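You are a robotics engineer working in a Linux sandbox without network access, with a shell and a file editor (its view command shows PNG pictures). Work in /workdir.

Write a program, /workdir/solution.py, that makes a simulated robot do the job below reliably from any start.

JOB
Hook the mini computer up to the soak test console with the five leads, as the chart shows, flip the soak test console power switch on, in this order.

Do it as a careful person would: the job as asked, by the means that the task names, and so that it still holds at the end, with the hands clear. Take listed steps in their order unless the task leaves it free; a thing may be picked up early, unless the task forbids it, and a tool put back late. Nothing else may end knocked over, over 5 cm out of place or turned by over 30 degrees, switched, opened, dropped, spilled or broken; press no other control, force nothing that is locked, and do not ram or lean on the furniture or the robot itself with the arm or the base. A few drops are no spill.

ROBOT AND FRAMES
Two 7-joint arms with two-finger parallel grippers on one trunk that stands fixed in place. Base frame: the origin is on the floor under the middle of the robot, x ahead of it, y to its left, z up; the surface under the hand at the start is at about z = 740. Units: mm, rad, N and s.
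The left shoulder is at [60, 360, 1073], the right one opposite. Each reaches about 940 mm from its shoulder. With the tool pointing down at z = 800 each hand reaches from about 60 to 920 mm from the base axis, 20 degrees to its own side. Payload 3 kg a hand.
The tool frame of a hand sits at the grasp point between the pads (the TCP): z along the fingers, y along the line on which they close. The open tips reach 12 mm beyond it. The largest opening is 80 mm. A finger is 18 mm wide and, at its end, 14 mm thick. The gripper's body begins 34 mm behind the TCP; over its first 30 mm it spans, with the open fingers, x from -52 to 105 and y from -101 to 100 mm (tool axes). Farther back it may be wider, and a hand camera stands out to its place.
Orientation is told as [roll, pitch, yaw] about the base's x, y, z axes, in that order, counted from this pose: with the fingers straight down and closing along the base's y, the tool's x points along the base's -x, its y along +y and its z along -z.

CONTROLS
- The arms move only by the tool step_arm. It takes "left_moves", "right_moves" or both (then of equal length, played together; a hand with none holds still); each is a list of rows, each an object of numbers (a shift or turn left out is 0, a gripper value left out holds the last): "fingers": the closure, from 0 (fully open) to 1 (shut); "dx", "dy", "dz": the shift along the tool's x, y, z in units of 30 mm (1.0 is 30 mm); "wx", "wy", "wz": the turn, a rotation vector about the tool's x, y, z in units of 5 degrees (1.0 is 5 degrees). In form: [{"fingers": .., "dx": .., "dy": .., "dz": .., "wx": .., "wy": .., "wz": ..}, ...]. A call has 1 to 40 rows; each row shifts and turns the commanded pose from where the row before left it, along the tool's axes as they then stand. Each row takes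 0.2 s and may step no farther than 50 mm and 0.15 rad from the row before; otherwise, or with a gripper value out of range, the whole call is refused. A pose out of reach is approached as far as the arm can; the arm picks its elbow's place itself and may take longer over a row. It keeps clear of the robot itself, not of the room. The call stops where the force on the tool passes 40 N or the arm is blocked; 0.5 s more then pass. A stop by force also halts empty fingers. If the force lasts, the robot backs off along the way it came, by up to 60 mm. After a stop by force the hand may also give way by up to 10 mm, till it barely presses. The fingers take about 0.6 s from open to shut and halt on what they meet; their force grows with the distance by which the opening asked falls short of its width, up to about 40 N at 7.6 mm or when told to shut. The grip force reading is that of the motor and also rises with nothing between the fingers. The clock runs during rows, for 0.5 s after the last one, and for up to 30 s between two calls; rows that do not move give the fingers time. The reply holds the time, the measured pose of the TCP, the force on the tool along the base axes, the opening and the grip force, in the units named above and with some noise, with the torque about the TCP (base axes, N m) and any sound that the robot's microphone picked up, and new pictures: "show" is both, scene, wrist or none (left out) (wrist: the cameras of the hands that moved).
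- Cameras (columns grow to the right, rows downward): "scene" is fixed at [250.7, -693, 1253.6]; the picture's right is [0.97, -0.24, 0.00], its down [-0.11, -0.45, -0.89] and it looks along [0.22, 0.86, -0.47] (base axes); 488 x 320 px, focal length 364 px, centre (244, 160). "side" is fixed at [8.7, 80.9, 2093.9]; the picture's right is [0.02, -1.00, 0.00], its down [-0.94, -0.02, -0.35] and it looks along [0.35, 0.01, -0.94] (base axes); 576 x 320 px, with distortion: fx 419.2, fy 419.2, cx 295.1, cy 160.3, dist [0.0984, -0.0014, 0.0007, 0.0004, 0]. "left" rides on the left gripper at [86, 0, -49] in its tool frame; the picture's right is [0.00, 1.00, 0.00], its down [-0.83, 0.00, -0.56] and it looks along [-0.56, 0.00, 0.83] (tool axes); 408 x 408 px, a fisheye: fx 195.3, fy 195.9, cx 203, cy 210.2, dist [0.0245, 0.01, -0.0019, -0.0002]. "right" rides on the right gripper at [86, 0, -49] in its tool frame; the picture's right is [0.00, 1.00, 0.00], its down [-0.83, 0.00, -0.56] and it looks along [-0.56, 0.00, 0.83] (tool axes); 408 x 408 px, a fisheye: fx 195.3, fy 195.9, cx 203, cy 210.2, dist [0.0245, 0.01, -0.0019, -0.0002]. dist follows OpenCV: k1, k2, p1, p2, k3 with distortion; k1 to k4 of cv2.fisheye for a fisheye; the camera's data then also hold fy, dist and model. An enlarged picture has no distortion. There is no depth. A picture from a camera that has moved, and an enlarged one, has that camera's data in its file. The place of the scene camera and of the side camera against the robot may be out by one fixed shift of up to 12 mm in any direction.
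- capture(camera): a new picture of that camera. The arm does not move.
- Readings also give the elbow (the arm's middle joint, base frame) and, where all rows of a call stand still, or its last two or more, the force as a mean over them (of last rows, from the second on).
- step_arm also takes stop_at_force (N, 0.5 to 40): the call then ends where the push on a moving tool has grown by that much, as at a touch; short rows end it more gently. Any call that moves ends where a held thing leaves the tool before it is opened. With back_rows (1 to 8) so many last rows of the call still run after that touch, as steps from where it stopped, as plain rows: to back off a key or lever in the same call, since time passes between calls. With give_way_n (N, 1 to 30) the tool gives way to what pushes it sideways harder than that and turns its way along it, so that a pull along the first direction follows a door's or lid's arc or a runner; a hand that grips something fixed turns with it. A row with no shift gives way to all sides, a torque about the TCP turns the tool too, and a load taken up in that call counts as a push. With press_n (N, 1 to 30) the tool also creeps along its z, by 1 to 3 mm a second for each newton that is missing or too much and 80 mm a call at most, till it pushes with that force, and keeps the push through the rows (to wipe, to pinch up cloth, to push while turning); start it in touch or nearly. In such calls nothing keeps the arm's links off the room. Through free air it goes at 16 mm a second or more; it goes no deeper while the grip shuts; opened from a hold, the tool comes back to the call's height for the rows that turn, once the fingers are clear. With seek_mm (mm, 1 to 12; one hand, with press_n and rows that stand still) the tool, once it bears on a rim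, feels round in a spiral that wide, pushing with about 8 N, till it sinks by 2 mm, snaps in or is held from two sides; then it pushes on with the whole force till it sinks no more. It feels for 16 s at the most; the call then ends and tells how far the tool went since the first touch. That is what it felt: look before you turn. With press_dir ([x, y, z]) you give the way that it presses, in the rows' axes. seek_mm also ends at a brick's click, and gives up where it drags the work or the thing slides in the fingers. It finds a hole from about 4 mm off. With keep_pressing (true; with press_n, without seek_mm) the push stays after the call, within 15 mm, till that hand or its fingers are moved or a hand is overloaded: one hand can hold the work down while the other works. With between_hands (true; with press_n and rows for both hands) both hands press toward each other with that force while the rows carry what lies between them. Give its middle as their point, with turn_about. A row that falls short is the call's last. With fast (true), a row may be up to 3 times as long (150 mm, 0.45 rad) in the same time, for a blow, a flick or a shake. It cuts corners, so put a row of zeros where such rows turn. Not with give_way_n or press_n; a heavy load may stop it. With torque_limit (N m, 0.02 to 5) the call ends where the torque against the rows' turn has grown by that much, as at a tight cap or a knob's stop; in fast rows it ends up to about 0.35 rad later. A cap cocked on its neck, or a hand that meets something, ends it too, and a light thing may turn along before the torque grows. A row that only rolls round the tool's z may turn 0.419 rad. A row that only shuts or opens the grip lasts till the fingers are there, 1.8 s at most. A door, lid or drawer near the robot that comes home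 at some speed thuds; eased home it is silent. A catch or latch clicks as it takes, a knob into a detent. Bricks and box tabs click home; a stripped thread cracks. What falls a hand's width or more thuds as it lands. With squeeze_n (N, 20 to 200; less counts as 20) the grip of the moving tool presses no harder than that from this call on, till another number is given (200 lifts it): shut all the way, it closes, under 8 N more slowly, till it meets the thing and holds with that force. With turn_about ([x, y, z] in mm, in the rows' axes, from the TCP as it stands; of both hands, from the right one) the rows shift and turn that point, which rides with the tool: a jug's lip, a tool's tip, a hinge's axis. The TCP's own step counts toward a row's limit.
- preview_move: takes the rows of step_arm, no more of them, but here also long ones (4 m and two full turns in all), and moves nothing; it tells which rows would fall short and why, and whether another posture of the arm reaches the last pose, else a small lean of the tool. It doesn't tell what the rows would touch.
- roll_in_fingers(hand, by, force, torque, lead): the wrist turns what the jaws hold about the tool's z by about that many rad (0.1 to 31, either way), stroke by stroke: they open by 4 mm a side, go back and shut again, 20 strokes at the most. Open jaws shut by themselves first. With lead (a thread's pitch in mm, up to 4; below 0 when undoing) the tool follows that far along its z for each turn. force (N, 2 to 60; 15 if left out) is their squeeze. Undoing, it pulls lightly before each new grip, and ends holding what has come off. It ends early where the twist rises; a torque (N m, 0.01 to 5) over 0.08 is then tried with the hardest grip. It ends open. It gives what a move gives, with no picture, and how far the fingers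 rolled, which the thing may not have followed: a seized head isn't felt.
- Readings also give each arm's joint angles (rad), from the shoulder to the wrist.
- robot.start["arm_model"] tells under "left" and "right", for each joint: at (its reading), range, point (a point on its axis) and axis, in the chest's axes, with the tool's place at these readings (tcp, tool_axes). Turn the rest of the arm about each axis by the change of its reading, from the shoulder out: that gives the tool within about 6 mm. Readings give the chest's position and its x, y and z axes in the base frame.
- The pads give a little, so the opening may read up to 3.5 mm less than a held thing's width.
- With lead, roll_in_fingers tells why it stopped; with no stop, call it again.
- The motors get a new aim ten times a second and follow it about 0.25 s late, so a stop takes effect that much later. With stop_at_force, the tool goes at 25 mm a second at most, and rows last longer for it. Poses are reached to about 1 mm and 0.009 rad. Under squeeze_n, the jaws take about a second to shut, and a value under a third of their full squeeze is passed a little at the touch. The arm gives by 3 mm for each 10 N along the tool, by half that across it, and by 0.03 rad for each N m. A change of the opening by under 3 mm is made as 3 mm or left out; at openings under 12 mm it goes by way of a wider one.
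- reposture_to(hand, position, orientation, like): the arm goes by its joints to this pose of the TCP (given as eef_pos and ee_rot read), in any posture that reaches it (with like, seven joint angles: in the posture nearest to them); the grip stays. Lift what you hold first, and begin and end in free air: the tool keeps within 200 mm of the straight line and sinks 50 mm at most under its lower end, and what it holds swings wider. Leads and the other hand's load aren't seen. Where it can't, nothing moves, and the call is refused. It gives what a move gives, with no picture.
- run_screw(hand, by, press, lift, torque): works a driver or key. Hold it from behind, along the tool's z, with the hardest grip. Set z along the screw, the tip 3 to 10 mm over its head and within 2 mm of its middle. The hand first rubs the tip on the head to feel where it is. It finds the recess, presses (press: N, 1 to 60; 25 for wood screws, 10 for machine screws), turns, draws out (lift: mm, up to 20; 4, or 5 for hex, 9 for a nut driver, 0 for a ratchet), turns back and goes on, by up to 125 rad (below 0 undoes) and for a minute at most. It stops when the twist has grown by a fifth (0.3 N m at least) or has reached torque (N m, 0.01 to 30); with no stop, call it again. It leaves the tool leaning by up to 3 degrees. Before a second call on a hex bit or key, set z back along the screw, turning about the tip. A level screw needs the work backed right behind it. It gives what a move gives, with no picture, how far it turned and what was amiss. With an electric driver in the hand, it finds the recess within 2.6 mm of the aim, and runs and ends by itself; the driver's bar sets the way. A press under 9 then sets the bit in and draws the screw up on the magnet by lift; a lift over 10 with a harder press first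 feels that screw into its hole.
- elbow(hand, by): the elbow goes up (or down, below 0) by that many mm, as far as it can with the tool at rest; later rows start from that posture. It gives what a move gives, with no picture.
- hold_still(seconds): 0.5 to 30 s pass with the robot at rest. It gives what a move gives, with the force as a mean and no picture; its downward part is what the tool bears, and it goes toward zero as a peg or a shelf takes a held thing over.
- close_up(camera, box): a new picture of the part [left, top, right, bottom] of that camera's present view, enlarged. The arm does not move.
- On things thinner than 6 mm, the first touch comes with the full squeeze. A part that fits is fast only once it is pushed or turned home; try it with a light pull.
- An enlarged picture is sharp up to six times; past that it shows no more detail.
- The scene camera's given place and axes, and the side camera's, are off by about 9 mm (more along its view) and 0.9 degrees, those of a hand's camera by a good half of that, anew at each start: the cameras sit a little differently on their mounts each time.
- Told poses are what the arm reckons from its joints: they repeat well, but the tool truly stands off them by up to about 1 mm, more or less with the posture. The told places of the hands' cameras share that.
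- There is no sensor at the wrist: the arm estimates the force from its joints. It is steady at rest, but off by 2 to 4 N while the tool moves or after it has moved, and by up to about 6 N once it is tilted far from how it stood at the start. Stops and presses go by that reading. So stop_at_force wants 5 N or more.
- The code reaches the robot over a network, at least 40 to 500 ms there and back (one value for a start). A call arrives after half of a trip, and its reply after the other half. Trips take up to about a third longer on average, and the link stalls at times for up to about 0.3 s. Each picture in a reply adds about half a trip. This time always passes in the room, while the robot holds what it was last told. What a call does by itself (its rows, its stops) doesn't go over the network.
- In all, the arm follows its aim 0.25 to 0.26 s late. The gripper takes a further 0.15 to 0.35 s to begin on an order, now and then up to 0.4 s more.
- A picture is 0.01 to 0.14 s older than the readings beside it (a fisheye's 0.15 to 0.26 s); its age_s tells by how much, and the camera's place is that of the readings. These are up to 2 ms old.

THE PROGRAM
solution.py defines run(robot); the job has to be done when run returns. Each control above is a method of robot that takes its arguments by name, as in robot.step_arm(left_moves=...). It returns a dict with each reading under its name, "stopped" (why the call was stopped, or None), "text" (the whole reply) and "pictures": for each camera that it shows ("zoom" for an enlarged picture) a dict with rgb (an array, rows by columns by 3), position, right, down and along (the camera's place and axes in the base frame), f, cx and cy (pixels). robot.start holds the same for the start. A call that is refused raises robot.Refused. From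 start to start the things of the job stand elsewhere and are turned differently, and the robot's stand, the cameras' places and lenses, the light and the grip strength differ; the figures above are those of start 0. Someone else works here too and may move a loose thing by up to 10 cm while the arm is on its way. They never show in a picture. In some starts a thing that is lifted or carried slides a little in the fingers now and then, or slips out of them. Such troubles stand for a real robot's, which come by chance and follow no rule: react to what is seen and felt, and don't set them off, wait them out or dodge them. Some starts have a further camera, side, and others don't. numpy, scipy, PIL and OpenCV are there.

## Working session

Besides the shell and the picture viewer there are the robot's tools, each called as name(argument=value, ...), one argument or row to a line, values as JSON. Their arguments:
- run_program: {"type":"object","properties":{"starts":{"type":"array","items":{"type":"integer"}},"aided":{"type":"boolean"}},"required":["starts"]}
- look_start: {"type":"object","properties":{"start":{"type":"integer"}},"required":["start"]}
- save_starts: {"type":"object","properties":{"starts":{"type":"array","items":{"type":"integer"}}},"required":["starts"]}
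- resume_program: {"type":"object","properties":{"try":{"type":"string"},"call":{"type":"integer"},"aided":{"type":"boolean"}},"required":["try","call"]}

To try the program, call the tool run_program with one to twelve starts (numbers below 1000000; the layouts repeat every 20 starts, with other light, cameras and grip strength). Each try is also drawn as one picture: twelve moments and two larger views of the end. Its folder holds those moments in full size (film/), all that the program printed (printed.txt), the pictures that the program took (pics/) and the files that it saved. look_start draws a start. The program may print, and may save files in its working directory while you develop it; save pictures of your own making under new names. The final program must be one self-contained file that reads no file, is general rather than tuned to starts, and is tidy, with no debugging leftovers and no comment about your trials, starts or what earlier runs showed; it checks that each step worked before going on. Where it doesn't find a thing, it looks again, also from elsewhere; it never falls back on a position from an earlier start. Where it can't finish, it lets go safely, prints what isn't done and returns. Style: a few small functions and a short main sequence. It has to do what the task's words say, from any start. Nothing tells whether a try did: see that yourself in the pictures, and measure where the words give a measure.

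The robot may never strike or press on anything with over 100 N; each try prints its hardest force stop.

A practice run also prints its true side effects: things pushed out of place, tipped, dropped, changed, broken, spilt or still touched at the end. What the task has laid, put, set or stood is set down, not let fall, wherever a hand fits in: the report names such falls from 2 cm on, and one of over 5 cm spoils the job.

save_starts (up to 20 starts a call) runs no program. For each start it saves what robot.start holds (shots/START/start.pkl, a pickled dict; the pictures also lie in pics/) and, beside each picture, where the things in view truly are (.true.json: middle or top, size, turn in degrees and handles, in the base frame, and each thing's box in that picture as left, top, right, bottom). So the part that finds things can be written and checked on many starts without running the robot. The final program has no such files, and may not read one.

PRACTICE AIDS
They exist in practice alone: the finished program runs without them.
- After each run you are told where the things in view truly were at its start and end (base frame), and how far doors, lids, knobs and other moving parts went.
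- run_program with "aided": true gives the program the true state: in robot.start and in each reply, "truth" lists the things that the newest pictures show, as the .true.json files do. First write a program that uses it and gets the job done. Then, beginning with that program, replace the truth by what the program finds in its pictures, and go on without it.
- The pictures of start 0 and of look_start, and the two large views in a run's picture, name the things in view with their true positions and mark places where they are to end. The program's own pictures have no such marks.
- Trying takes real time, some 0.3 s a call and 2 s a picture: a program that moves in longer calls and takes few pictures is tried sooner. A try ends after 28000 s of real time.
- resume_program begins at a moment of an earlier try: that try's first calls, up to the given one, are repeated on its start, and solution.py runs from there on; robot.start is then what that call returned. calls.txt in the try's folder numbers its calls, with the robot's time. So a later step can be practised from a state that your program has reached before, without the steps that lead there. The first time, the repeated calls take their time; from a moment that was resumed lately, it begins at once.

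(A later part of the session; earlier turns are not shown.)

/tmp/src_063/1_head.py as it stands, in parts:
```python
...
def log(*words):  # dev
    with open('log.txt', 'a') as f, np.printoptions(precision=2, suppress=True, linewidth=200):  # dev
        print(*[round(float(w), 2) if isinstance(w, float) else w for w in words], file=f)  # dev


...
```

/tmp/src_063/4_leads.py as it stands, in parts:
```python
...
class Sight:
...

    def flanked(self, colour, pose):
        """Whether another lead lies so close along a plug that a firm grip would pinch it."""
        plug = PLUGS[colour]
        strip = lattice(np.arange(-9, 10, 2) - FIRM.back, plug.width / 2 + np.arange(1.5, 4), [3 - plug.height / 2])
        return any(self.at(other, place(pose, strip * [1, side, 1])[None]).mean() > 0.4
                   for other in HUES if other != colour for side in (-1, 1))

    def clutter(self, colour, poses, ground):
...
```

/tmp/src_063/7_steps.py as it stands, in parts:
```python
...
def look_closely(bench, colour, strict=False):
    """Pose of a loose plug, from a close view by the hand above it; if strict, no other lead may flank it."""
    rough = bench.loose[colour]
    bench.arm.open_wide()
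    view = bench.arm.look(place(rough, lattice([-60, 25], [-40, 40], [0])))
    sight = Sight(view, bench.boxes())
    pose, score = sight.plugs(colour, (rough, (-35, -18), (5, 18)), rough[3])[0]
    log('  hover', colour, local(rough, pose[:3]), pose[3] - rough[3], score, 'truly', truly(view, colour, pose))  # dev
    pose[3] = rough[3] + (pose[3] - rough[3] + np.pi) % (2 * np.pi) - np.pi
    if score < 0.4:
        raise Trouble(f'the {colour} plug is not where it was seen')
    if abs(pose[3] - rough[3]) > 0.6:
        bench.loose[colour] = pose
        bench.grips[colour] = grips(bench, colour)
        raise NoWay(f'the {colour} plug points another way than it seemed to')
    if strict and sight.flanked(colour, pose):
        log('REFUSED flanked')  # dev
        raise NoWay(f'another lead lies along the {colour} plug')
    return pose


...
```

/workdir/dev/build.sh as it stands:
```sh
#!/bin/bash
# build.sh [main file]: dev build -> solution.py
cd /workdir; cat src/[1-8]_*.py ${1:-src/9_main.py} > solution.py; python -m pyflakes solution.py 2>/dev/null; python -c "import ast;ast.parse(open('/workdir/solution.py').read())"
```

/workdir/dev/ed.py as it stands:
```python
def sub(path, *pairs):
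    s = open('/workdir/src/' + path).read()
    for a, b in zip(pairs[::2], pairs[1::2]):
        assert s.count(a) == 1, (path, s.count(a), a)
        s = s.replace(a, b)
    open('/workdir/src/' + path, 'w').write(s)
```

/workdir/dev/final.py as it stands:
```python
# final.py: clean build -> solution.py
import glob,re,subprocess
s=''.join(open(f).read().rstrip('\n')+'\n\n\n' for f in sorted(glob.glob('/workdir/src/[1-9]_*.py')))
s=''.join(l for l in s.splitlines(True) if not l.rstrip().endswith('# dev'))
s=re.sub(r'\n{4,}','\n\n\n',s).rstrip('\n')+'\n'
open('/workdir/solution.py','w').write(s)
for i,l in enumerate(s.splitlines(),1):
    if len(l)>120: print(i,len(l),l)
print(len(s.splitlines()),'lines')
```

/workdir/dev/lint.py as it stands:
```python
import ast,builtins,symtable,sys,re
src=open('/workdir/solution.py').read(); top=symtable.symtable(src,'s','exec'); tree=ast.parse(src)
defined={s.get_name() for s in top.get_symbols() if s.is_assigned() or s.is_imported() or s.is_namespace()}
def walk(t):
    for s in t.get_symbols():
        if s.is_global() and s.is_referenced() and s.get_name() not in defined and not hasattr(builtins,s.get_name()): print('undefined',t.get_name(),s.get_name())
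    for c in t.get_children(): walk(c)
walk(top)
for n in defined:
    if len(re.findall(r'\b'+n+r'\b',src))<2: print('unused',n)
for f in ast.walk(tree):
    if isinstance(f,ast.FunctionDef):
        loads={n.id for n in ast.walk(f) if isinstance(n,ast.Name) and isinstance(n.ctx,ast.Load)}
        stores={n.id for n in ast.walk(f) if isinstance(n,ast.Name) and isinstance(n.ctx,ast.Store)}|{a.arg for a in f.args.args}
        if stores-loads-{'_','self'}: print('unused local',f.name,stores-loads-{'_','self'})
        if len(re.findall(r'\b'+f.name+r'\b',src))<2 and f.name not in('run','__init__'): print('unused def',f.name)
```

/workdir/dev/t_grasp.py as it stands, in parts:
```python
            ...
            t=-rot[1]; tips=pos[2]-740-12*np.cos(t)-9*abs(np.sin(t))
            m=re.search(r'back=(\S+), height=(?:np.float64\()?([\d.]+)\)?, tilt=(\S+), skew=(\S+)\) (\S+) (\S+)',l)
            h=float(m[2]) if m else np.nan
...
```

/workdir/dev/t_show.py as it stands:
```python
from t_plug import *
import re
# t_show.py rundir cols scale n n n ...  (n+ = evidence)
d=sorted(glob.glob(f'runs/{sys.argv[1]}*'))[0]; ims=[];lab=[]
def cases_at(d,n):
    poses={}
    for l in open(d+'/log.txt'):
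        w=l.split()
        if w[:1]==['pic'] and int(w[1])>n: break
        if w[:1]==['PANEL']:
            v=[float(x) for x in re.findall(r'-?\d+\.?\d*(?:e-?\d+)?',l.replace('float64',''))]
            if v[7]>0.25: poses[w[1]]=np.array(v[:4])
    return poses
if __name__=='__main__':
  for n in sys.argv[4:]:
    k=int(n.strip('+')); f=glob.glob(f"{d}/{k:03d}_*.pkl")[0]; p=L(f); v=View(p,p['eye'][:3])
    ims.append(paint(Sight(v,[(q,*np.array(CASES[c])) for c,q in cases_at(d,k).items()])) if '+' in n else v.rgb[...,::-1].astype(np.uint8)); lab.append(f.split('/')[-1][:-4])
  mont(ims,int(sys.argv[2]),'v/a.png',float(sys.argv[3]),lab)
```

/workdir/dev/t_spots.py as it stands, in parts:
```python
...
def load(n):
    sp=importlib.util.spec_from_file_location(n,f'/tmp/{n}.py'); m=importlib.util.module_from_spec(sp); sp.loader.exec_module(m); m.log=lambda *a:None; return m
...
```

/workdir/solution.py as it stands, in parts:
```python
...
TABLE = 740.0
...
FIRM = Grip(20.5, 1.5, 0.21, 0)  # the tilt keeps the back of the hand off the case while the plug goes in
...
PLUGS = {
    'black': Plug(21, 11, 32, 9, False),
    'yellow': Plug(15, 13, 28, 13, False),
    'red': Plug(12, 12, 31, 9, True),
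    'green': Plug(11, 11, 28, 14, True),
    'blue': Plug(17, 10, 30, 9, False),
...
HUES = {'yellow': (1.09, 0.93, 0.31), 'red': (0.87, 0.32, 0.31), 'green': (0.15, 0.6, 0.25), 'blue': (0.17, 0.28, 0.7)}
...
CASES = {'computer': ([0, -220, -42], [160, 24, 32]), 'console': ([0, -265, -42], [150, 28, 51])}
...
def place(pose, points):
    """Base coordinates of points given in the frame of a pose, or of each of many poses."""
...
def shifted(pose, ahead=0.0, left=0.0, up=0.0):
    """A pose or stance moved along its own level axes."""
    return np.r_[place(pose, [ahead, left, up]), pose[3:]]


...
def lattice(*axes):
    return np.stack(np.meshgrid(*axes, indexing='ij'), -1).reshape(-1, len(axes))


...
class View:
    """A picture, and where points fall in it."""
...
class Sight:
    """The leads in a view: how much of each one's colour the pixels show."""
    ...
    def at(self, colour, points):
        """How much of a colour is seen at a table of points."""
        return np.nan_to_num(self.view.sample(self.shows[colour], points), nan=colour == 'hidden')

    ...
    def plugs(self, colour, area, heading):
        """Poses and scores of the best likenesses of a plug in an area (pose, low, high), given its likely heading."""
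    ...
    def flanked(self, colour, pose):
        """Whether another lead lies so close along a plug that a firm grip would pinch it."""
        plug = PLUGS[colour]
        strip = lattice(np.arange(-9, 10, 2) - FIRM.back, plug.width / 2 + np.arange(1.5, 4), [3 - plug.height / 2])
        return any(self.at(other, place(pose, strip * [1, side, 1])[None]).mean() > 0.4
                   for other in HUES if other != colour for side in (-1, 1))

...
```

View /workdir/v/b.png

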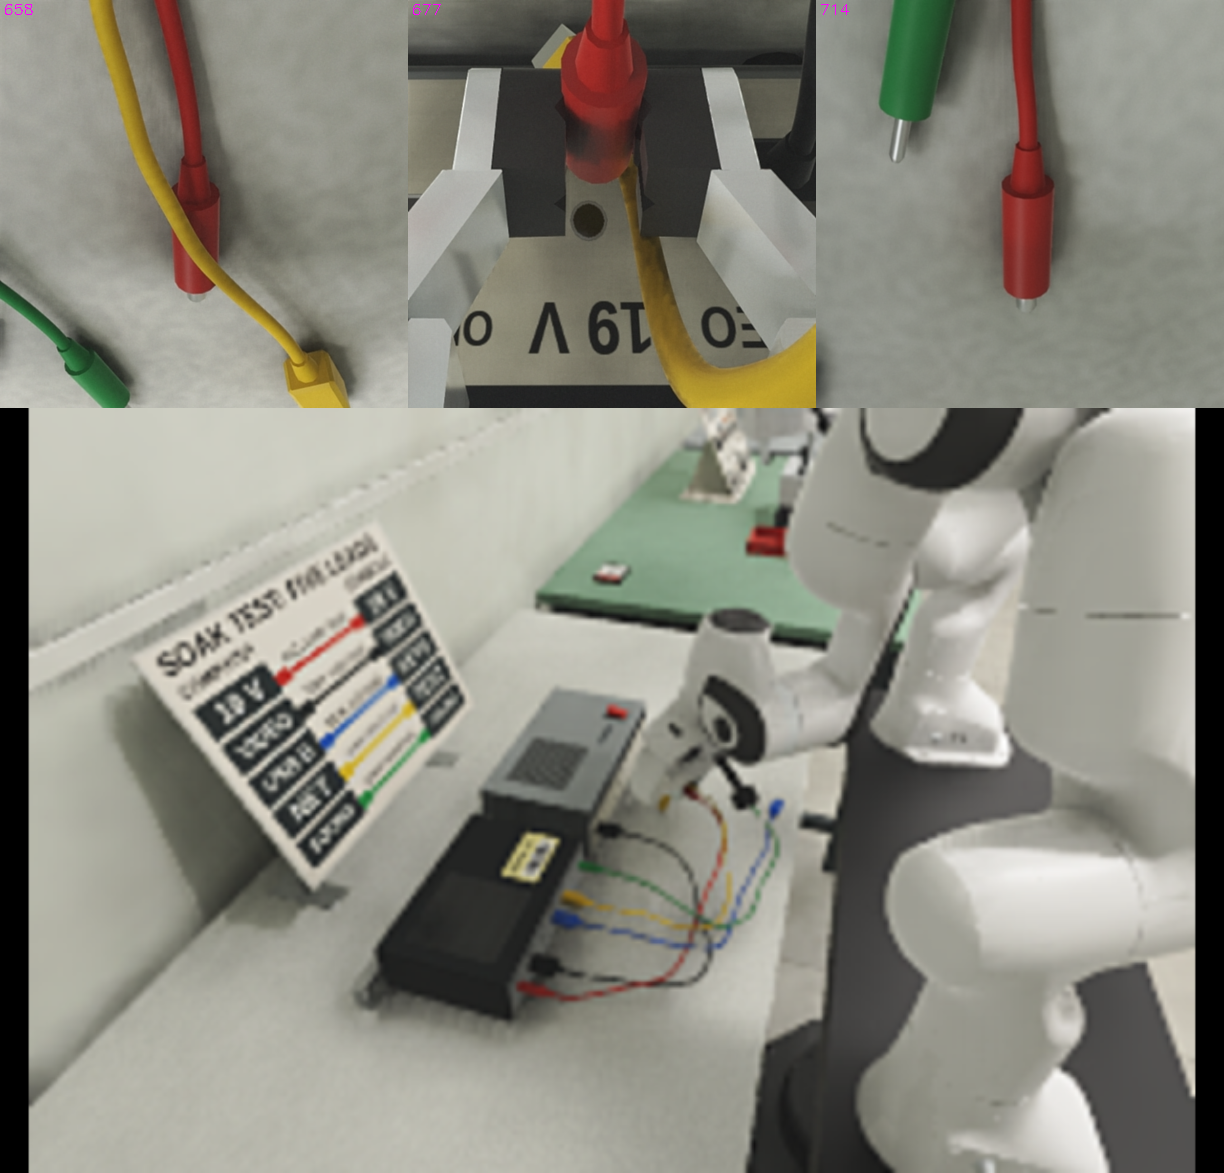

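```bash
cd /workdir; ls -t dev | head -12; f=$(grep -l flanked dev/*.py | head -3); echo $f; cat $(ls -t dev/t_*.py | head -2); ls runs | sed 's/_start.*//' | sort | uniq -c | tail -14
```

```text
resume2.py
t_flush.py
t_along.py
t_cov.py
t_pics.py
t_sock2.py
t_show.py
final.py
lint.py
t_over.py
main_drop.py
t_spots.py

import sys,re,glob,pickle; sys.path.insert(0,'/workdir')
from solution import *
def nums(s): return [float(x) for x in re.findall(r'-?\d+\.?\d*(?:e-?\d+)?',s.replace('float64',''))]
rows=[]
for d in sorted(glob.glob('/workdir/runs/05[358]*')):
    steps=[];cases={};seen={}
    for l in open(d+'/log.txt'):
        w=l.split()
        if not w: continue
        if w[0]=='PANEL' and nums(l)[7]>0.35: cases[w[1]]=np.array(nums(l)[:4])
        if w[0]=='STEP': step,colour,case=w[1:4]; steps.append(w[1][0].upper()+w[2][:3])
        if w[0]=='TROUBLE': steps.append('!')
        if w[0]=='pic': pic=int(w[1])
        if w[0]=='hover' and step=='plug_in':
            p=pickle.load(open(glob.glob(f'{d}/{pic:03d}_*.pkl')[0],'rb')); view=View(p,p['eye'][:3]); st=p['stance']
            sight=Sight(view,[(pose,*np.array(CASES[c])) for c,pose in cases.items()])
            rough=shifted(np.r_[st[:2],TABLE+PLUGS[colour].height/2,st[3]],20.5)
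            pose,score=sight.plugs(colour,(rough,(-35,-18),(5,18)),rough[3])[0]
            plug=PLUGS[colour]; out={}
            for side in (-1,1):
                g=lattice(np.arange(-9,10,2)-FIRM.back,side*(plug.width/2+np.array([1.5,2.5,3.5])),[3-plug.height/2])
                for o in PLUGS:
                    if o!=colour: out[o]=max(out.get(o,0),float(sight.at(o,place(pose,g)[None]).mean()))
            b=out.pop('black',0); o=max(out,key=out.get)
            rows.append((out[o],b,d[-12:],pic,colour,case[:4],o,steps,len(steps)-1))
pickle.dump(rows,open('/tmp/flush.pkl','wb'))
print(len(rows))
for r in sorted(rows,key=lambda r:-r[0])[:30]: print(f'{r[0]:.2f} {r[1]:.2f}',*r[2:7],' '.join(r[7][r[8]:r[8]+4]))
print('black',np.round(np.percentile([r[1] for r in rows if r[4]!='black'],[50,75,90,95]),2))
for r in sorted(rows,key=lambda r:-r[1])[:8]: print(f'{r[0]:.2f} {r[1]:.2f}',*r[2:7],' '.join(r[7][r[8]:r[8]+4]))
for r in rows:
    if (r[2],r[3]) in [('053_start182',90),('058_start210',60),('055_start210',66),('058_start225',118)]: print('*',f'{r[0]:.2f}',*r[2:7])
import sys,re,glob,pickle; sys.path.insert(0,'/workdir')
from solution import *
rows=[]
for d in sorted(glob.glob('/workdir/runs/05[0358]*')):
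    steps=[]
    for l in open(d+'/log.txt'):
        w=l.split()
        if not w: continue
        if w[0]=='STEP': colour,case=w[2],w[3]; steps.append(w[1][0].upper()+w[2][:3])
        if w[0]=='pic': pic=int(w[1])
        if w[0]=='socket':
            f=glob.glob(f'{d}/{pic:03d}_*.pkl')[0]; p=pickle.load(open(f,'rb')); view=View(p,p['eye'][:3]); st=p['stance']
            pts=st[:3]+lattice(np.arange(10,26,1.5),np.arange(-16,17,1.5),[5])@tool_axes(st).T
            rgb=view.sample(view.rgb,pts[None])[0]; rgb=rgb[np.isfinite(rgb).all(1)]
            tint=(rgb-rgb.mean(1,keepdims=True))/(rgb.mean(1,keepdims=True)+15)
            hues=np.array([h-np.mean(h) for h in HUES.values()]); hues/=np.linalg.norm(hues,axis=1,keepdims=True)
            al=tint@hues.T; best=al.argmax(1); ok=al.max(1)>0.35
            sh={c:float(((best==i)&ok).mean()) for i,c in enumerate(HUES) if c!=colour}
            rows.append((max(sh.values()),d[-12:],pic,colour,case,max(sh,key=sh.get),steps,len(steps)))
rows.sort(key=lambda r:-r[0]); print(len(rows))
for r in rows[:20]: print(round(r[0],2),*r[1:6],' '.join(r[6][r[7]:r[7]+6]))
pickle.dump([r[1:3] for r in rows[:20]],open('/tmp/along.pkl','wb'))
ims=[]
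for r in rows[:20]:
    im=np.array(pickle.load(open(glob.glob(f'/workdir/runs/{r[1]}/{r[2]:03d}_*.pkl')[0],'rb'))['rgb'])[:,:,::-1]; im=cv2.resize(im,(260,260)); cv2.putText(im,f'{r[1]} {r[2]} {r[0]:.2f}',(3,250),0,0.5,(255,0,255),1); ims.append(im)
cv2.imwrite('/workdir/v/a.png',np.vstack([np.hstack(ims[i:i+5]) for i in range(0,20,5)]))
      1 048
      1 049
     12 050
      1 051
      1 052
     12 053
      1 054
     12 055
      1 057
     12 058
     12 059
      1 061
      4 062
     12 063
```

```bash
cd /workdir; cat > dev/t_ontop.py <<'E'
import sys,re,glob,pickle; sys.path.insert(0,'/workdir')
from solution import *
def nums(s): return [float(x) for x in re.findall(r'-?\d+\.?\d*(?:e-?\d+)?',s.replace('float64',''))]
def measure(sight,colour,pose):
    plug=PLUGS[colour]
    g=lattice(np.arange(-plug.body+1,0,1.5),np.arange(-plug.width/2+1,plug.width/2,1.5),[plug.height/2+1])
    out={o:float(sight.at(o,place(pose,g)[None]).mean()) for o in PLUGS if o!=colour}
    return out
rows=[]
for d in sorted(glob.glob('/workdir/runs/05[358]*')+glob.glob('/workdir/runs/062*')):
    steps=[];cases={};seen={}
    for l in open(d+'/log.txt'):
        w=l.split()
        if not w: continue
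        if w[0]=='PANEL' and nums(l)[7]>0.35: cases[w[1]]=np.array(nums(l)[:4])
        if w[0]=='STEP': step,colour,case=w[1:4]; steps.append(w[1][0].upper()+w[2][:3])
        if w[0]=='TROUBLE': steps.append('!')
        if w[0]=='SEEK': steps.append('~')
        if w[0]=='pic': pic=int(w[1])
        if w[0]=='hover' and step=='plug_in':
            p=pickle.load(open(glob.glob(f'{d}/{pic:03d}_*.pkl')[0],'rb')); view=View(p,p['eye'][:3]); st=p['stance']
            sight=Sight(view,[(pose,*np.array(CASES[c])) for c,pose in cases.items()])
            rough=shifted(np.r_[st[:2],TABLE+PLUGS[colour].height/2,st[3]],20.5)
            pose,score=sight.plugs(colour,(rough,(-35,-18),(5,18)),rough[3])[0]
            out=measure(sight,colour,pose)
            b=out.pop('black',0); o=max(out,key=out.get)
            rows.append((out[o],b,d[-12:],pic,colour,case[:4],o,steps,len(steps)-1,sight.flanked(colour,pose)))
pickle.dump(rows,open('/tmp/ontop.pkl','wb'))
print(len(rows))
top=sorted(rows,key=lambda r:-r[0])[:20]
for r in top: print(f'{r[0]:.2f} {r[1]:.2f}',r[9],*r[2:7],' '.join(r[7][r[8]:r[8]+6]))
print('black')
topb=sorted(rows,key=lambda r:-r[1])[:5]
for r in topb: print(f'{r[0]:.2f} {r[1]:.2f}',r[9],*r[2:7],' '.join(r[7][r[8]:r[8]+6]))
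ims=[]
for r in top[:15]+topb:
    im=np.array(pickle.load(open(glob.glob(f'/workdir/runs/{r[2]}/{r[3]:03d}_*.pkl')[0],'rb'))['rgb'])[:,:,::-1]; im=cv2.resize(im,(260,260)); cv2.putText(im,f'{r[2]} {r[3]} {r[0]:.2f} {r[1]:.2f}',(3,250),0,0.45,(255,0,255),1); ims.append(im)
cv2.imwrite('/workdir/v/a.png',np.vstack([np.hstack(ims[i:i+5]) for i in range(0,20,5)]))
E
time python dev/t_ontop.py
```

```text
437
0.28 0.00 False 053_start192 90 black cons yellow Pbla ! Myel Sbla Pbla ~
0.27 0.00 False 062_start321 61 red cons yellow Pred Myel Pyel Myel Syel Syel
0.19 0.00 True 053_start182 30 yellow comp green Pyel ! Syel Pyel ! Myel
0.11 0.00 False 058_start222 33 yellow comp green Pyel ! Syel Pyel Sblu Pblu
0.09 0.00 False 058_start238 62 black cons blue Pbla ! Mbla Sbla Pbla !
0.08 0.00 False 058_start192 56 black cons blue Pbla Sred Pred Mred Sred Pred
0.07 0.01 True 058_start225 118 red cons yellow Pred Ryel Pyel Ryel Syel Pyel
0.07 0.00 False 055_start218 65 black cons blue Pbla ~ Sred Pred Syel Pyel
0.07 0.00 False 055_start212 56 black cons blue Pbla Sred Pred Pyel Sblu Pblu
0.07 0.00 False 062_start350 53 black cons red Pbla Sred Pred Mred Myel Sred
0.06 0.00 False 058_start238 38 black comp blue Pbla Sred Pred Myel Mred Rbla
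0.06 0.00 True 053_start185 66 red cons yellow Pred Ryel Syel Pyel Sblu Pblu
0.05 0.00 False 053_start181 59 black cons blue Pbla Sred Pred Syel Pyel Mgre
0.05 0.00 False 055_start187 44 black comp blue Pbla Pred Mbla Ryel Sbla Pbla
0.05 0.00 False 055_start199 62 black cons blue Pbla ! Sbla Pbla ~ !
0.05 0.00 False 053_start187 47 black comp blue Pbla Sred Pred Mred Rbla Ryel
0.04 0.00 False 058_start238 71 black cons blue Pbla ! Mbla Pbla ~ Sred
0.04 0.00 False 055_start212 38 black comp blue Pbla Pred Mred Pred Myel Sbla
0.04 0.00 True 055_start210 66 red cons yellow Pred Mgre Ryel Syel Ryel !
0.03 0.00 True 062_start370 69 red cons yellow Pred Mred Pred Syel Pyel Sblu
black
0.00 0.25 False 058_start225 151 green cons yellow Pgre
0.00 0.21 False 058_start221 39 red comp blue Pred ! Sred Pred Myel Mbla
0.00 0.19 False 055_start201 39 red comp green Pred ! Sred Pred Myel Mbla
0.00 0.16 False 053_start181 39 red comp blue Pred ! Sred Pred Mbla Myel
0.00 0.13 False 058_start192 42 red comp blue Pred Myel Sbla Myel Pbla Sred
real	1m11.697s
user	1m10.133s
sys	0m3.007s
```

View /workdir/v/a.png

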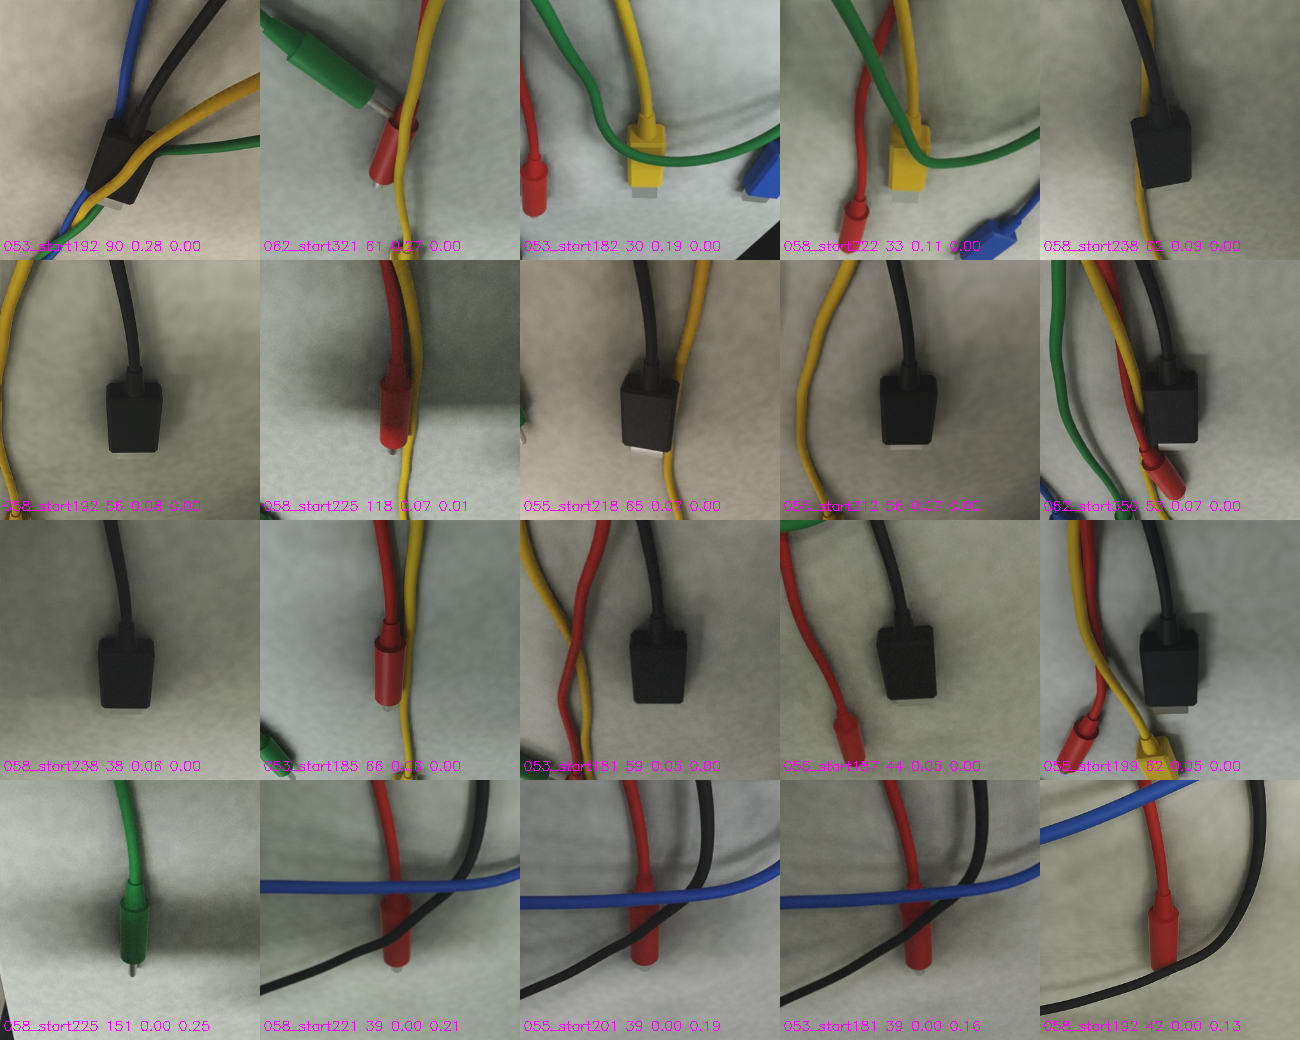

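```bash
cd /workdir; cat dev/resume2.py; python - <<'E'
import sys; sys.path.insert(0,'dev')
from ed import sub
sub('src/4_leads.py','''    def flanked(self, colour, pose):
        """Whether another lead lies so close along a plug that a firm grip would pinch it."""
        plug = PLUGS[colour]
        strip = lattice(np.arange(-9, 10, 2) - FIRM.back, plug.width / 2 + np.arange(1.5, 4), [3 - plug.height / 2])
        return any(self.at(other, place(pose, strip * [1, side, 1])[None]).mean() > 0.4
                   for other in HUES if other != colour for side in (-1, 1))
''','''    def beset(self, colour, pose):
        """Whether another lead lies on a plug, or so close along it that a firm grip would take it too."""
        plug, edge = PLUGS[colour], PLUGS[colour].width / 2
        top = lattice(np.arange(1 - plug.body, 0, 1.5), np.arange(1 - edge, edge, 1.5), [1 + plug.height / 2])
        flank = lattice(np.arange(-9, 10, 2) - FIRM.back, edge + np.arange(1.5, 4), [3 - plug.height / 2])
        return any(self.at(other, place(pose, points)[None]).mean() > most
                   for points, most in ((top, 0.13), (flank, 0.4), (flank * [1, -1, 1], 0.4))
                   for other in HUES if other != colour)
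''')
sub('src/7_steps.py','if strict, no other lead may flank it."""','if strict, no other lead may touch it."""',
 "if strict and sight.flanked(colour, pose):","if strict and sight.beset(colour, pose):",
 "another lead lies along the {colour} plug","another lead touches the {colour} plug")
E
grep -n "beset\|flank" src/*.py; bash dev/build.sh
python - <<'E'
import sys,json; sys.path.insert(0,'/workdir')
from solution import *
for n,colour in (658,'red'),(575,'black'),(613,'red'),(714,'red'):
    p=json.load(open(f'/workdir/runs/063_start320/pics/{n}_zoom.json')); p={k:np.array(v) if isinstance(v,list) else v for k,v in p.items()}
    p['rgb']=cv2.imread(f'/workdir/runs/063_start320/pics/{n}_zoom.png')[:,:,::-1].copy()
    view=View(p,np.zeros(3)); sight=Sight(view,[])
    c=p['position']+p['along']*0; 
    ray=p['along']+p['right']*(204-p['cx'])/p['f']+p['down']*(230-p['cy'])/p['f']
    pt=p['position']+ray*(746-p['position'][2])/ray[2]
    pose,score=sight.plugs(colour,(np.r_[pt,0],(-30,-30),(30,30)),-1.4)[0]
    plug=PLUGS[colour]; edge=plug.width/2
    top = lattice(np.arange(1 - plug.body, 0, 1.5), np.arange(1 - edge, edge, 1.5), [1 + plug.height / 2])
    print(n,colour,pose.round(2),round(score,2),sight.beset(colour,pose),{o:round(float(sight.at(o,place(pose,top)[None]).mean()),2) for o in HUES})
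E
```

```text
# resume2.py <start> <seated console colours,> <n advances>: resume build without a log of the earlier try
import sys,pickle,numpy as np,subprocess
S=pickle.load(open(f'/workdir/shots/{sys.argv[1]}/start.pkl','rb'))
conv=lambda v: v.tolist() if isinstance(v,np.ndarray) else {k:conv(x) for k,x in v.items()} if isinstance(v,dict) else v
base={'arm_model':conv(S['arm_model']),'chest position':conv(np.array(S['chest position']))}
lens={s:{k:conv(v) for k,v in S['pictures'][s].items() if k!='rgb'} for s in ('left','right')}
open('/tmp/main_resume.py','w').write(f'''
def run(robot):
    robot.start = dict(robot.hold_still(seconds=0.5), **{base!r})
    robot.start['pictures'] = {{s: dict(v, rgb=np.zeros((408, 408, 3), np.uint8)) for s, v in {lens!r}.items()}}
    bench = Bench(robot)
    bench.cases = {{'computer': np.array({sys.argv[4]}), 'console': np.array({sys.argv[5]})}}
    bench.seated = {{(c, 'computer') for c in PLUGS}} | {{(c, 'console') for c in {sys.argv[2].split(',')!r}}}
    try:
        for arm in bench.arms:
            arm.park(bench.obstacles())
        for arm, case in zip(bench.arms, ORDER):
            calibrate(bench, arm, case)
        tried = Counter()
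        for _ in range({sys.argv[3]}):
            if not persist(bench, advance, 'console', tried):
                break
    except Exception:
        import traceback
        log('TROUBLE CRASH', traceback.format_exc())
        print('CRASH')
    log('END', bench.arm.reply['time'])
''')
subprocess.run(['bash','/workdir/dev/build.sh','/tmp/main_resume.py'])
src/4_leads.py:88:    def flanked(self, colour, pose):
src/7_steps.py:37:    """Pose of a loose plug, from a close view by the hand above it; if strict, no other lead may flank it."""
src/7_steps.py:51:    if strict and sight.flanked(colour, pose):
src/7_steps.py:52:        log('REFUSED flanked')  # devTraceback (most recent call last):
  File "<stdin>", line 3, in <module>
  File "/workdir/dev/ed.py", line 2, in sub
    s = open('/workdir/src/' + path).read()
        ~~~~^^^^^^^^^^^^^^^^^^^^^^^^
FileNotFoundError: [Errno 2] No such file or directory: '/workdir/src/src/4_leads.py'
Traceback (most recent call last):
  File "<stdin>", line 13, in <module>
AttributeError: 'Sight' object has no attribute 'beset'
```

```bash
cd /workdir; python - <<'E'
import sys; sys.path.insert(0,'dev')
from ed import sub
sub('4_leads.py','''    def flanked(self, colour, pose):
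        """Whether another lead lies so close along a plug that a firm grip would pinch it."""
        plug = PLUGS[colour]
        strip = lattice(np.arange(-9, 10, 2) - FIRM.back, plug.width / 2 + np.arange(1.5, 4), [3 - plug.height / 2])
        return any(self.at(other, place(pose, strip * [1, side, 1])[None]).mean() > 0.4
                   for other in HUES if other != colour for side in (-1, 1))
''','''    def beset(self, colour, pose):
        """Whether another lead lies on a plug, or so close along it that a firm grip would take it too."""
        plug, edge = PLUGS[colour], PLUGS[colour].width / 2
        top = lattice(np.arange(1 - plug.body, 0, 1.5), np.arange(1 - edge, edge, 1.5), [1 + plug.height / 2])
        flank = lattice(np.arange(-9, 10, 2) - FIRM.back, edge + np.arange(1.5, 4), [3 - plug.height / 2])
        return any(self.at(other, place(pose, points)[None]).mean() > most
                   for points, most in ((top, 0.13), (flank, 0.4), (flank * [1, -1, 1], 0.4))
                   for other in HUES if other != colour)
''')
sub('7_steps.py','if strict, no other lead may flank it."""','if strict, no other lead may touch it."""',
 "if strict and sight.flanked(colour, pose):","if strict and sight.beset(colour, pose):",
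 "another lead lies along the {colour} plug","another lead touches the {colour} plug")
E
grep -n "beset\|flank" src/*.py; bash dev/build.sh
python - <<'E'
import sys,json; sys.path.insert(0,'/workdir')
from solution import *
for n,colour in (658,'red'),(575,'black'),(613,'red'),(714,'red'):
    p=json.load(open(f'/workdir/runs/063_start320/pics/{n}_zoom.json')); p={k:np.array(v) if isinstance(v,list) else v for k,v in p.items()}
    p['rgb']=cv2.imread(f'/workdir/runs/063_start320/pics/{n}_zoom.png')[:,:,::-1].copy()
    view=View(p,np.zeros(3)); sight=Sight(view,[])
    ray=p['along']+p['right']*(204-p['cx'])/p['f']+p['down']*(230-p['cy'])/p['f']
    pt=p['position']+ray*(746-p['position'][2])/ray[2]
    pose,score=sight.plugs(colour,(np.r_[pt,0],(-30,-30),(30,30)),-1.4)[0]
    plug=PLUGS[colour]; edge=plug.width/2
    top = lattice(np.arange(1 - plug.body, 0, 1.5), np.arange(1 - edge, edge, 1.5), [1 + plug.height / 2])
    print(n,colour,pose.round(2),round(score,2),sight.beset(colour,pose),{o:round(float(sight.at(o,place(pose,top)[None]).mean()),2) for o in HUES})
E
```

```text
src/4_leads.py:88:    def beset(self, colour, pose):
src/4_leads.py:92:        flank = lattice(np.arange(-9, 10, 2) - FIRM.back, edge + np.arange(1.5, 4), [3 - plug.height / 2])
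src/4_leads.py:94:                   for points, most in ((top, 0.13), (flank, 0.4), (flank * [1, -1, 1], 0.4))
src/7_steps.py:51:    if strict and sight.beset(colour, pose):
src/7_steps.py:52:        log('REFUSED flanked')  # dev
658 red [342.16 -28.75 746.    -1.33] 0.53 True {'yellow': 0.29, 'red': 0.49, 'green': 0.0, 'blue': 0.0}
575 black [365.4  -75.25 745.5   -1.52] 0.89 True {'yellow': 0.18, 'red': 0.0, 'green': 0.0, 'blue': 0.01}
613 red [332.67 -17.08 746.    -1.45] 0.96 False {'yellow': 0.0, 'red': 0.83, 'green': 0.0, 'blue': 0.0}
714 red [332.91 -17.22 746.    -1.41] 0.88 False {'yellow': 0.0, 'red': 0.89, 'green': 0.0, 'blue': 0.0}
```

save_starts(
  starts=[320],
)

```text
shots/320: start.pkl, pics/000_scene.true.json, pics/000_right.true.json, pics/000_left.true.json, pics/000_side.true.json
```

```bash
cd /workdir; sed -i "s/{sys.argv\[2\].split(',')!r}/{[c for c in sys.argv[2].split(',') if c]!r}/" dev/resume2.py; python dev/resume2.py 320 "" 22 "[500,375,782,0.]" "[499.5,91,782,0.]"; tail -22 solution.py | cut -c1-160
```

```text
def run(robot):
    robot.start = dict(robot.hold_still(seconds=0.5), **{'arm_model': {'left': {'at': [0.03368, -0.00698, 0.08133, 1.96175, 0.00052, 1.1863, 0.11467], 'range': 
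    robot.start['pictures'] = {s: dict(v, rgb=np.zeros((408, 408, 3), np.uint8)) for s, v in {'left': {'position': [526.4, 296.3, 1163.9], 'right': [-0.0003, 1.
    bench = Bench(robot)
    bench.cases = {'computer': np.array([500,375,782,0.]), 'console': np.array([499.5,91,782,0.])}
    bench.seated = {(c, 'computer') for c in PLUGS} | {(c, 'console') for c in []}
    try:
        for arm in bench.arms:
            arm.park(bench.obstacles())
        for arm, case in zip(bench.arms, ORDER):
            calibrate(bench, arm, case)
        tried = Counter()
        for _ in range(22):
            if not persist(bench, advance, 'console', tried):
                break
    except Exception:
        import traceback
        log('TROUBLE CRASH', traceback.format_exc())
        print('CRASH')
    log('END', bench.arm.reply['time'])
```

resume_program(
  try="063_start320",
  call=513,
  aided=true,
)

```text
start 320: the program ran to its end; ended at 1448 s after 409 calls; force stops 0; side effects: none; picture: runs/065_start320/film.png
truly, at the start (base frame, mm): red power lead middle [367.0, 7.0, 742.0]; red power plug middle [347.0, 243.0, 746.0], turned 5.0 degrees; red power plug middle [387.0, -230.0, 746.0], turned -175.0 degrees; black video lead middle [413.0, 137.0, 742.0]; black video plug middle [408.0, 376.0, 745.0], turned 1.0 degrees; black video plug middle [417.0, -101.0, 745.0], turned -180.0 degrees; blue usb lead middle [278.0, 126.0, 742.0]; blue usb plug middle [291.0, 363.0, 745.0], turned -3.0 degrees; blue usb plug middle [264.0, -111.0, 745.0], turned 177.0 degrees; yellow network lead middle [447.0, 46.0, 742.0]; yellow network plug middle [463.0, 284.0, 746.0], turned -4.0 degrees; yellow network plug middle [430.0, -192.0, 746.0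], turned 174.0 degrees; green sound lead middle [319.0, 161.0, 742.0]; green sound plug middle [328.0, 400.0, 745.0], turned -2.0 degrees; green sound plug middle [310.0, -78.0, 745.0], turned 178.0 degrees; soak test console power switch middle [522.0, -110.0, 839.0], turned to -0.0 degrees (shut 0.0, open 26.0)
truly, at the end (base frame, mm): red power lead middle [387.0, 200.0, 757.0]; red power plug middle [484.0, 363.0, 782.0], turned -89.0 degrees; red power plug middle [484.0, 55.0, 782.0], turned -91.0 degrees; black video lead middle [370.0, 211.0, 757.0]; black video plug middle [482.0, 330.0, 781.0], turned -90.0 degrees; black video plug middle [482.0, 91.0, 782.0], turned -90.0 degrees; blue usb lead middle [384.0, 101.0, 759.0]; blue usb plug middle [483.0, 259.0, 782.0], turned -89.0 degrees; blue usb plug middle [483.0, -48.0, 782.0], turned -90.0 degrees; yellow network lead middle [390.0, 92.0, 758.0]; yellow network plug middle [486.0, 227.0, 782.0], turned -91.0 degrees; yellow network plug middle [486.0, -13.0, 782.0], turned -89.0 degrees; green sound lead middle [381.0, 49.0, 760.0]; green sound plug middle [487.0, 168.0, 782.0], turned -90.0 degrees; green sound plug middle [487.0, -82.0, 782.0], turned -90.0 degrees; soak test console power switch middle [533.0, -114.0, 839.0], turned to -0.0 degrees (shut 0.0, open 26.0)
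truly, parts that move: soak test console power switch turns from 0 (shut) to 26 (open) degrees: -0 at the start, -0 to -0 on the way, -0 at the end
```

```bash
cd /workdir; python dev/sm.py 065 10; python dev/final.py; python dev/lint.py; cp solution.py /tmp/solution_066.py; rm -rf /tmp/src_066; cp -r src /tmp/src_066; diff solution.py /tmp/solution_063.py
```

```text
065_start320 |Pbla Mbla Pbla Mbla Pbla Mbla Pbla Mbla Pbla Myel Sred Pred Pyel Sblu Pblu Mblu Sblu Pblu Sgre Pgre END 1448.0 
     5:refused
     8:seen black [-135.93, -170.31, -1.59, 0.37] [-14.14, 0.57]
     10:refused
     13:seen black [-134.66, -148.33, -1.36, 0.4] [7.74, -1.74]
     15:refused
     19:refused
     22:seen black [-110.78, -126.75, -1.3, 0.39] [-1.83, 1.34]
     23:seen black [-112.13, -125.48, -1.34, 0.39] [-0.32, 2.3]
     24:seen black [-109.77, -126.3, -1.23, 0.37] [-1.64, 0.37]
1435 lines
unused run
unused local shove {'attempt', 'case'}
655,662c655,660
<     def beset(self, colour, pose):
<         """Whether another lead lies on a plug, or so close along it that a firm grip would take it too."""
<         plug, edge = PLUGS[colour], PLUGS[colour].width / 2
<         top = lattice(np.arange(1 - plug.body, 0, 1.5), np.arange(1 - edge, edge, 1.5), [1 + plug.height / 2])
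<         flank = lattice(np.arange(-9, 10, 2) - FIRM.back, edge + np.arange(1.5, 4), [3 - plug.height / 2])
<         return any(self.at(other, place(pose, points)[None]).mean() > most
<                    for points, most in ((top, 0.13), (flank, 0.4), (flank * [1, -1, 1], 0.4))
<                    for other in HUES if other != colour)
---
>     def flanked(self, colour, pose):
>         """Whether another lead lies so close along a plug that a firm grip would pinch it."""
>         plug = PLUGS[colour]
>         strip = lattice(np.arange(-9, 10, 2) - FIRM.back, plug.width / 2 + np.arange(1.5, 4), [3 - plug.height / 2])
>         return any(self.at(other, place(pose, strip * [1, side, 1])[None]).mean() > 0.4
>                    for other in HUES if other != colour for side in (-1, 1))
1116c1114
<     """Pose of a loose plug, from a close view by the hand above it; if strict, no other lead may touch it."""
---
>     """Pose of a loose plug, from a close view by the hand above it; if strict, no other lead may flank it."""
1129,1130c1127,1128
<     if strict and sight.beset(colour, pose):
<         raise NoWay(f'another lead touches the {colour} plug')
---
>     if strict and sight.flanked(colour, pose):
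>         raise NoWay(f'another lead lies along the {colour} plug')
```

```bash
cd /workdir; grep -n "STEP\|pic \|  to \|held\|covered" runs/065_start320/log.txt | head -60 | sed 's/np.float64//g' | cut -c1-140; python dev/t_show.py 065_start320 6 0.55 4 5 8 10 13 15 18 19 22 25 26 28
```

```text
12:  pic 1 pads
22:  pic 2 pads
33:  pic 3 panel
41:  pic 4 survey
47:  covered black [0.]
48:STEP plug_in black console 0 860.0
54:  pic 5 hover_black
57:STEP move black console 0 866.9
64:  pic 6 hover_black
70:  held black Grip(back=17, height=4.0, tilt=0, skew=0) 0.0 -0.5
71:  to [-135.  -156.   -36.5] -1.51 Grip(back=17, height=(4.399999999999977), tilt=0, skew=0)
83:  pic 7 panel
91:  pic 8 survey
102:  pic 9 survey
104:  covered black [0.]
105:STEP plug_in black console 1 895.8
114:  pic 10 hover_black
117:STEP move black console 1 904.4
124:  pic 11 hover_black
130:  held black Grip(back=12, height=4.0, tilt=0, skew=0) 0.0 -0.5
131:  to [-135.  -156.   -36.5] -1.48 Grip(back=12, height=(4.2999999999999545), tilt=0, skew=0)
143:  pic 12 panel
151:  pic 13 survey
162:  pic 14 survey
164:  covered black [0.]
165:STEP plug_in black console 2 933.9
174:  pic 15 hover_black
177:STEP move black console 2 942.5
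184:  pic 16 hover_black
190:  held black Grip(back=17, height=4.0, tilt=0, skew=0) 0.0 -0.5
191:  to [-110.  -156.   -36.5] -1.37 Grip(back=17, height=(4.600000000000023), tilt=0, skew=0)
203:  pic 17 panel
211:  pic 18 survey
217:  covered black [0.]
218:STEP plug_in black console 3 966.6
224:  pic 19 hover_black
227:STEP move black console 3 973.4
234:  pic 20 hover_black
240:  held black Grip(back=12, height=4.0, tilt=0, skew=0) 0.0 -0.5
241:  to [-110.  -124.   -36.5] -1.34 Grip(back=12, height=(3.7000000000000455), tilt=0, skew=0)
253:  pic 21 panel
261:  pic 22 survey
272:  pic 23 survey
279:  pic 24 survey
281:  covered black [0.]
282:STEP plug_in black console 4 1006.3
288:  pic 25 hover_black
294:  held black Grip(back=20.5, height=1.5, tilt=0.21, skew=0) 0.0 -0.5
310:  pic 26 held_black
325:  pic 27 panel
333:  pic 28 survey
338:STEP move yellow console 0 1054.7
345:  pic 29 hover_yellow
351:  held yellow Grip(back=17, height=3.1, tilt=0.45, skew=0.55) 0.0 -0.6
352:  to [-115.  -204.   -35.5] -1.32 Grip(back=17, height=(3.6799449647668325), tilt=0.45, skew=0)
371:  pic 30 panel
379:  pic 31 survey
384:  covered red [0.21]
385:STEP stage red console 0 1091.7
397:  pic 32 hover_redTraceback (most recent call last):
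  File "/workdir/dev/t_show.py", line 16, in <module>
    k=int(n.strip('+')); f=glob.glob(f"{d}/{k:03d}_*.pkl")[0]; p=L(f); v=View(p,p['eye'][:3])
                                                                 ~^^^
  File "/workdir/dev/t_cal.py", line 6, in L
    def L(f): return pickle.load(open(f,'rb'))
                     ^^^^^^
NameError: name 'pickle' is not defined. Did you forget to import 'pickle'?
```

View /workdir/v/a.png

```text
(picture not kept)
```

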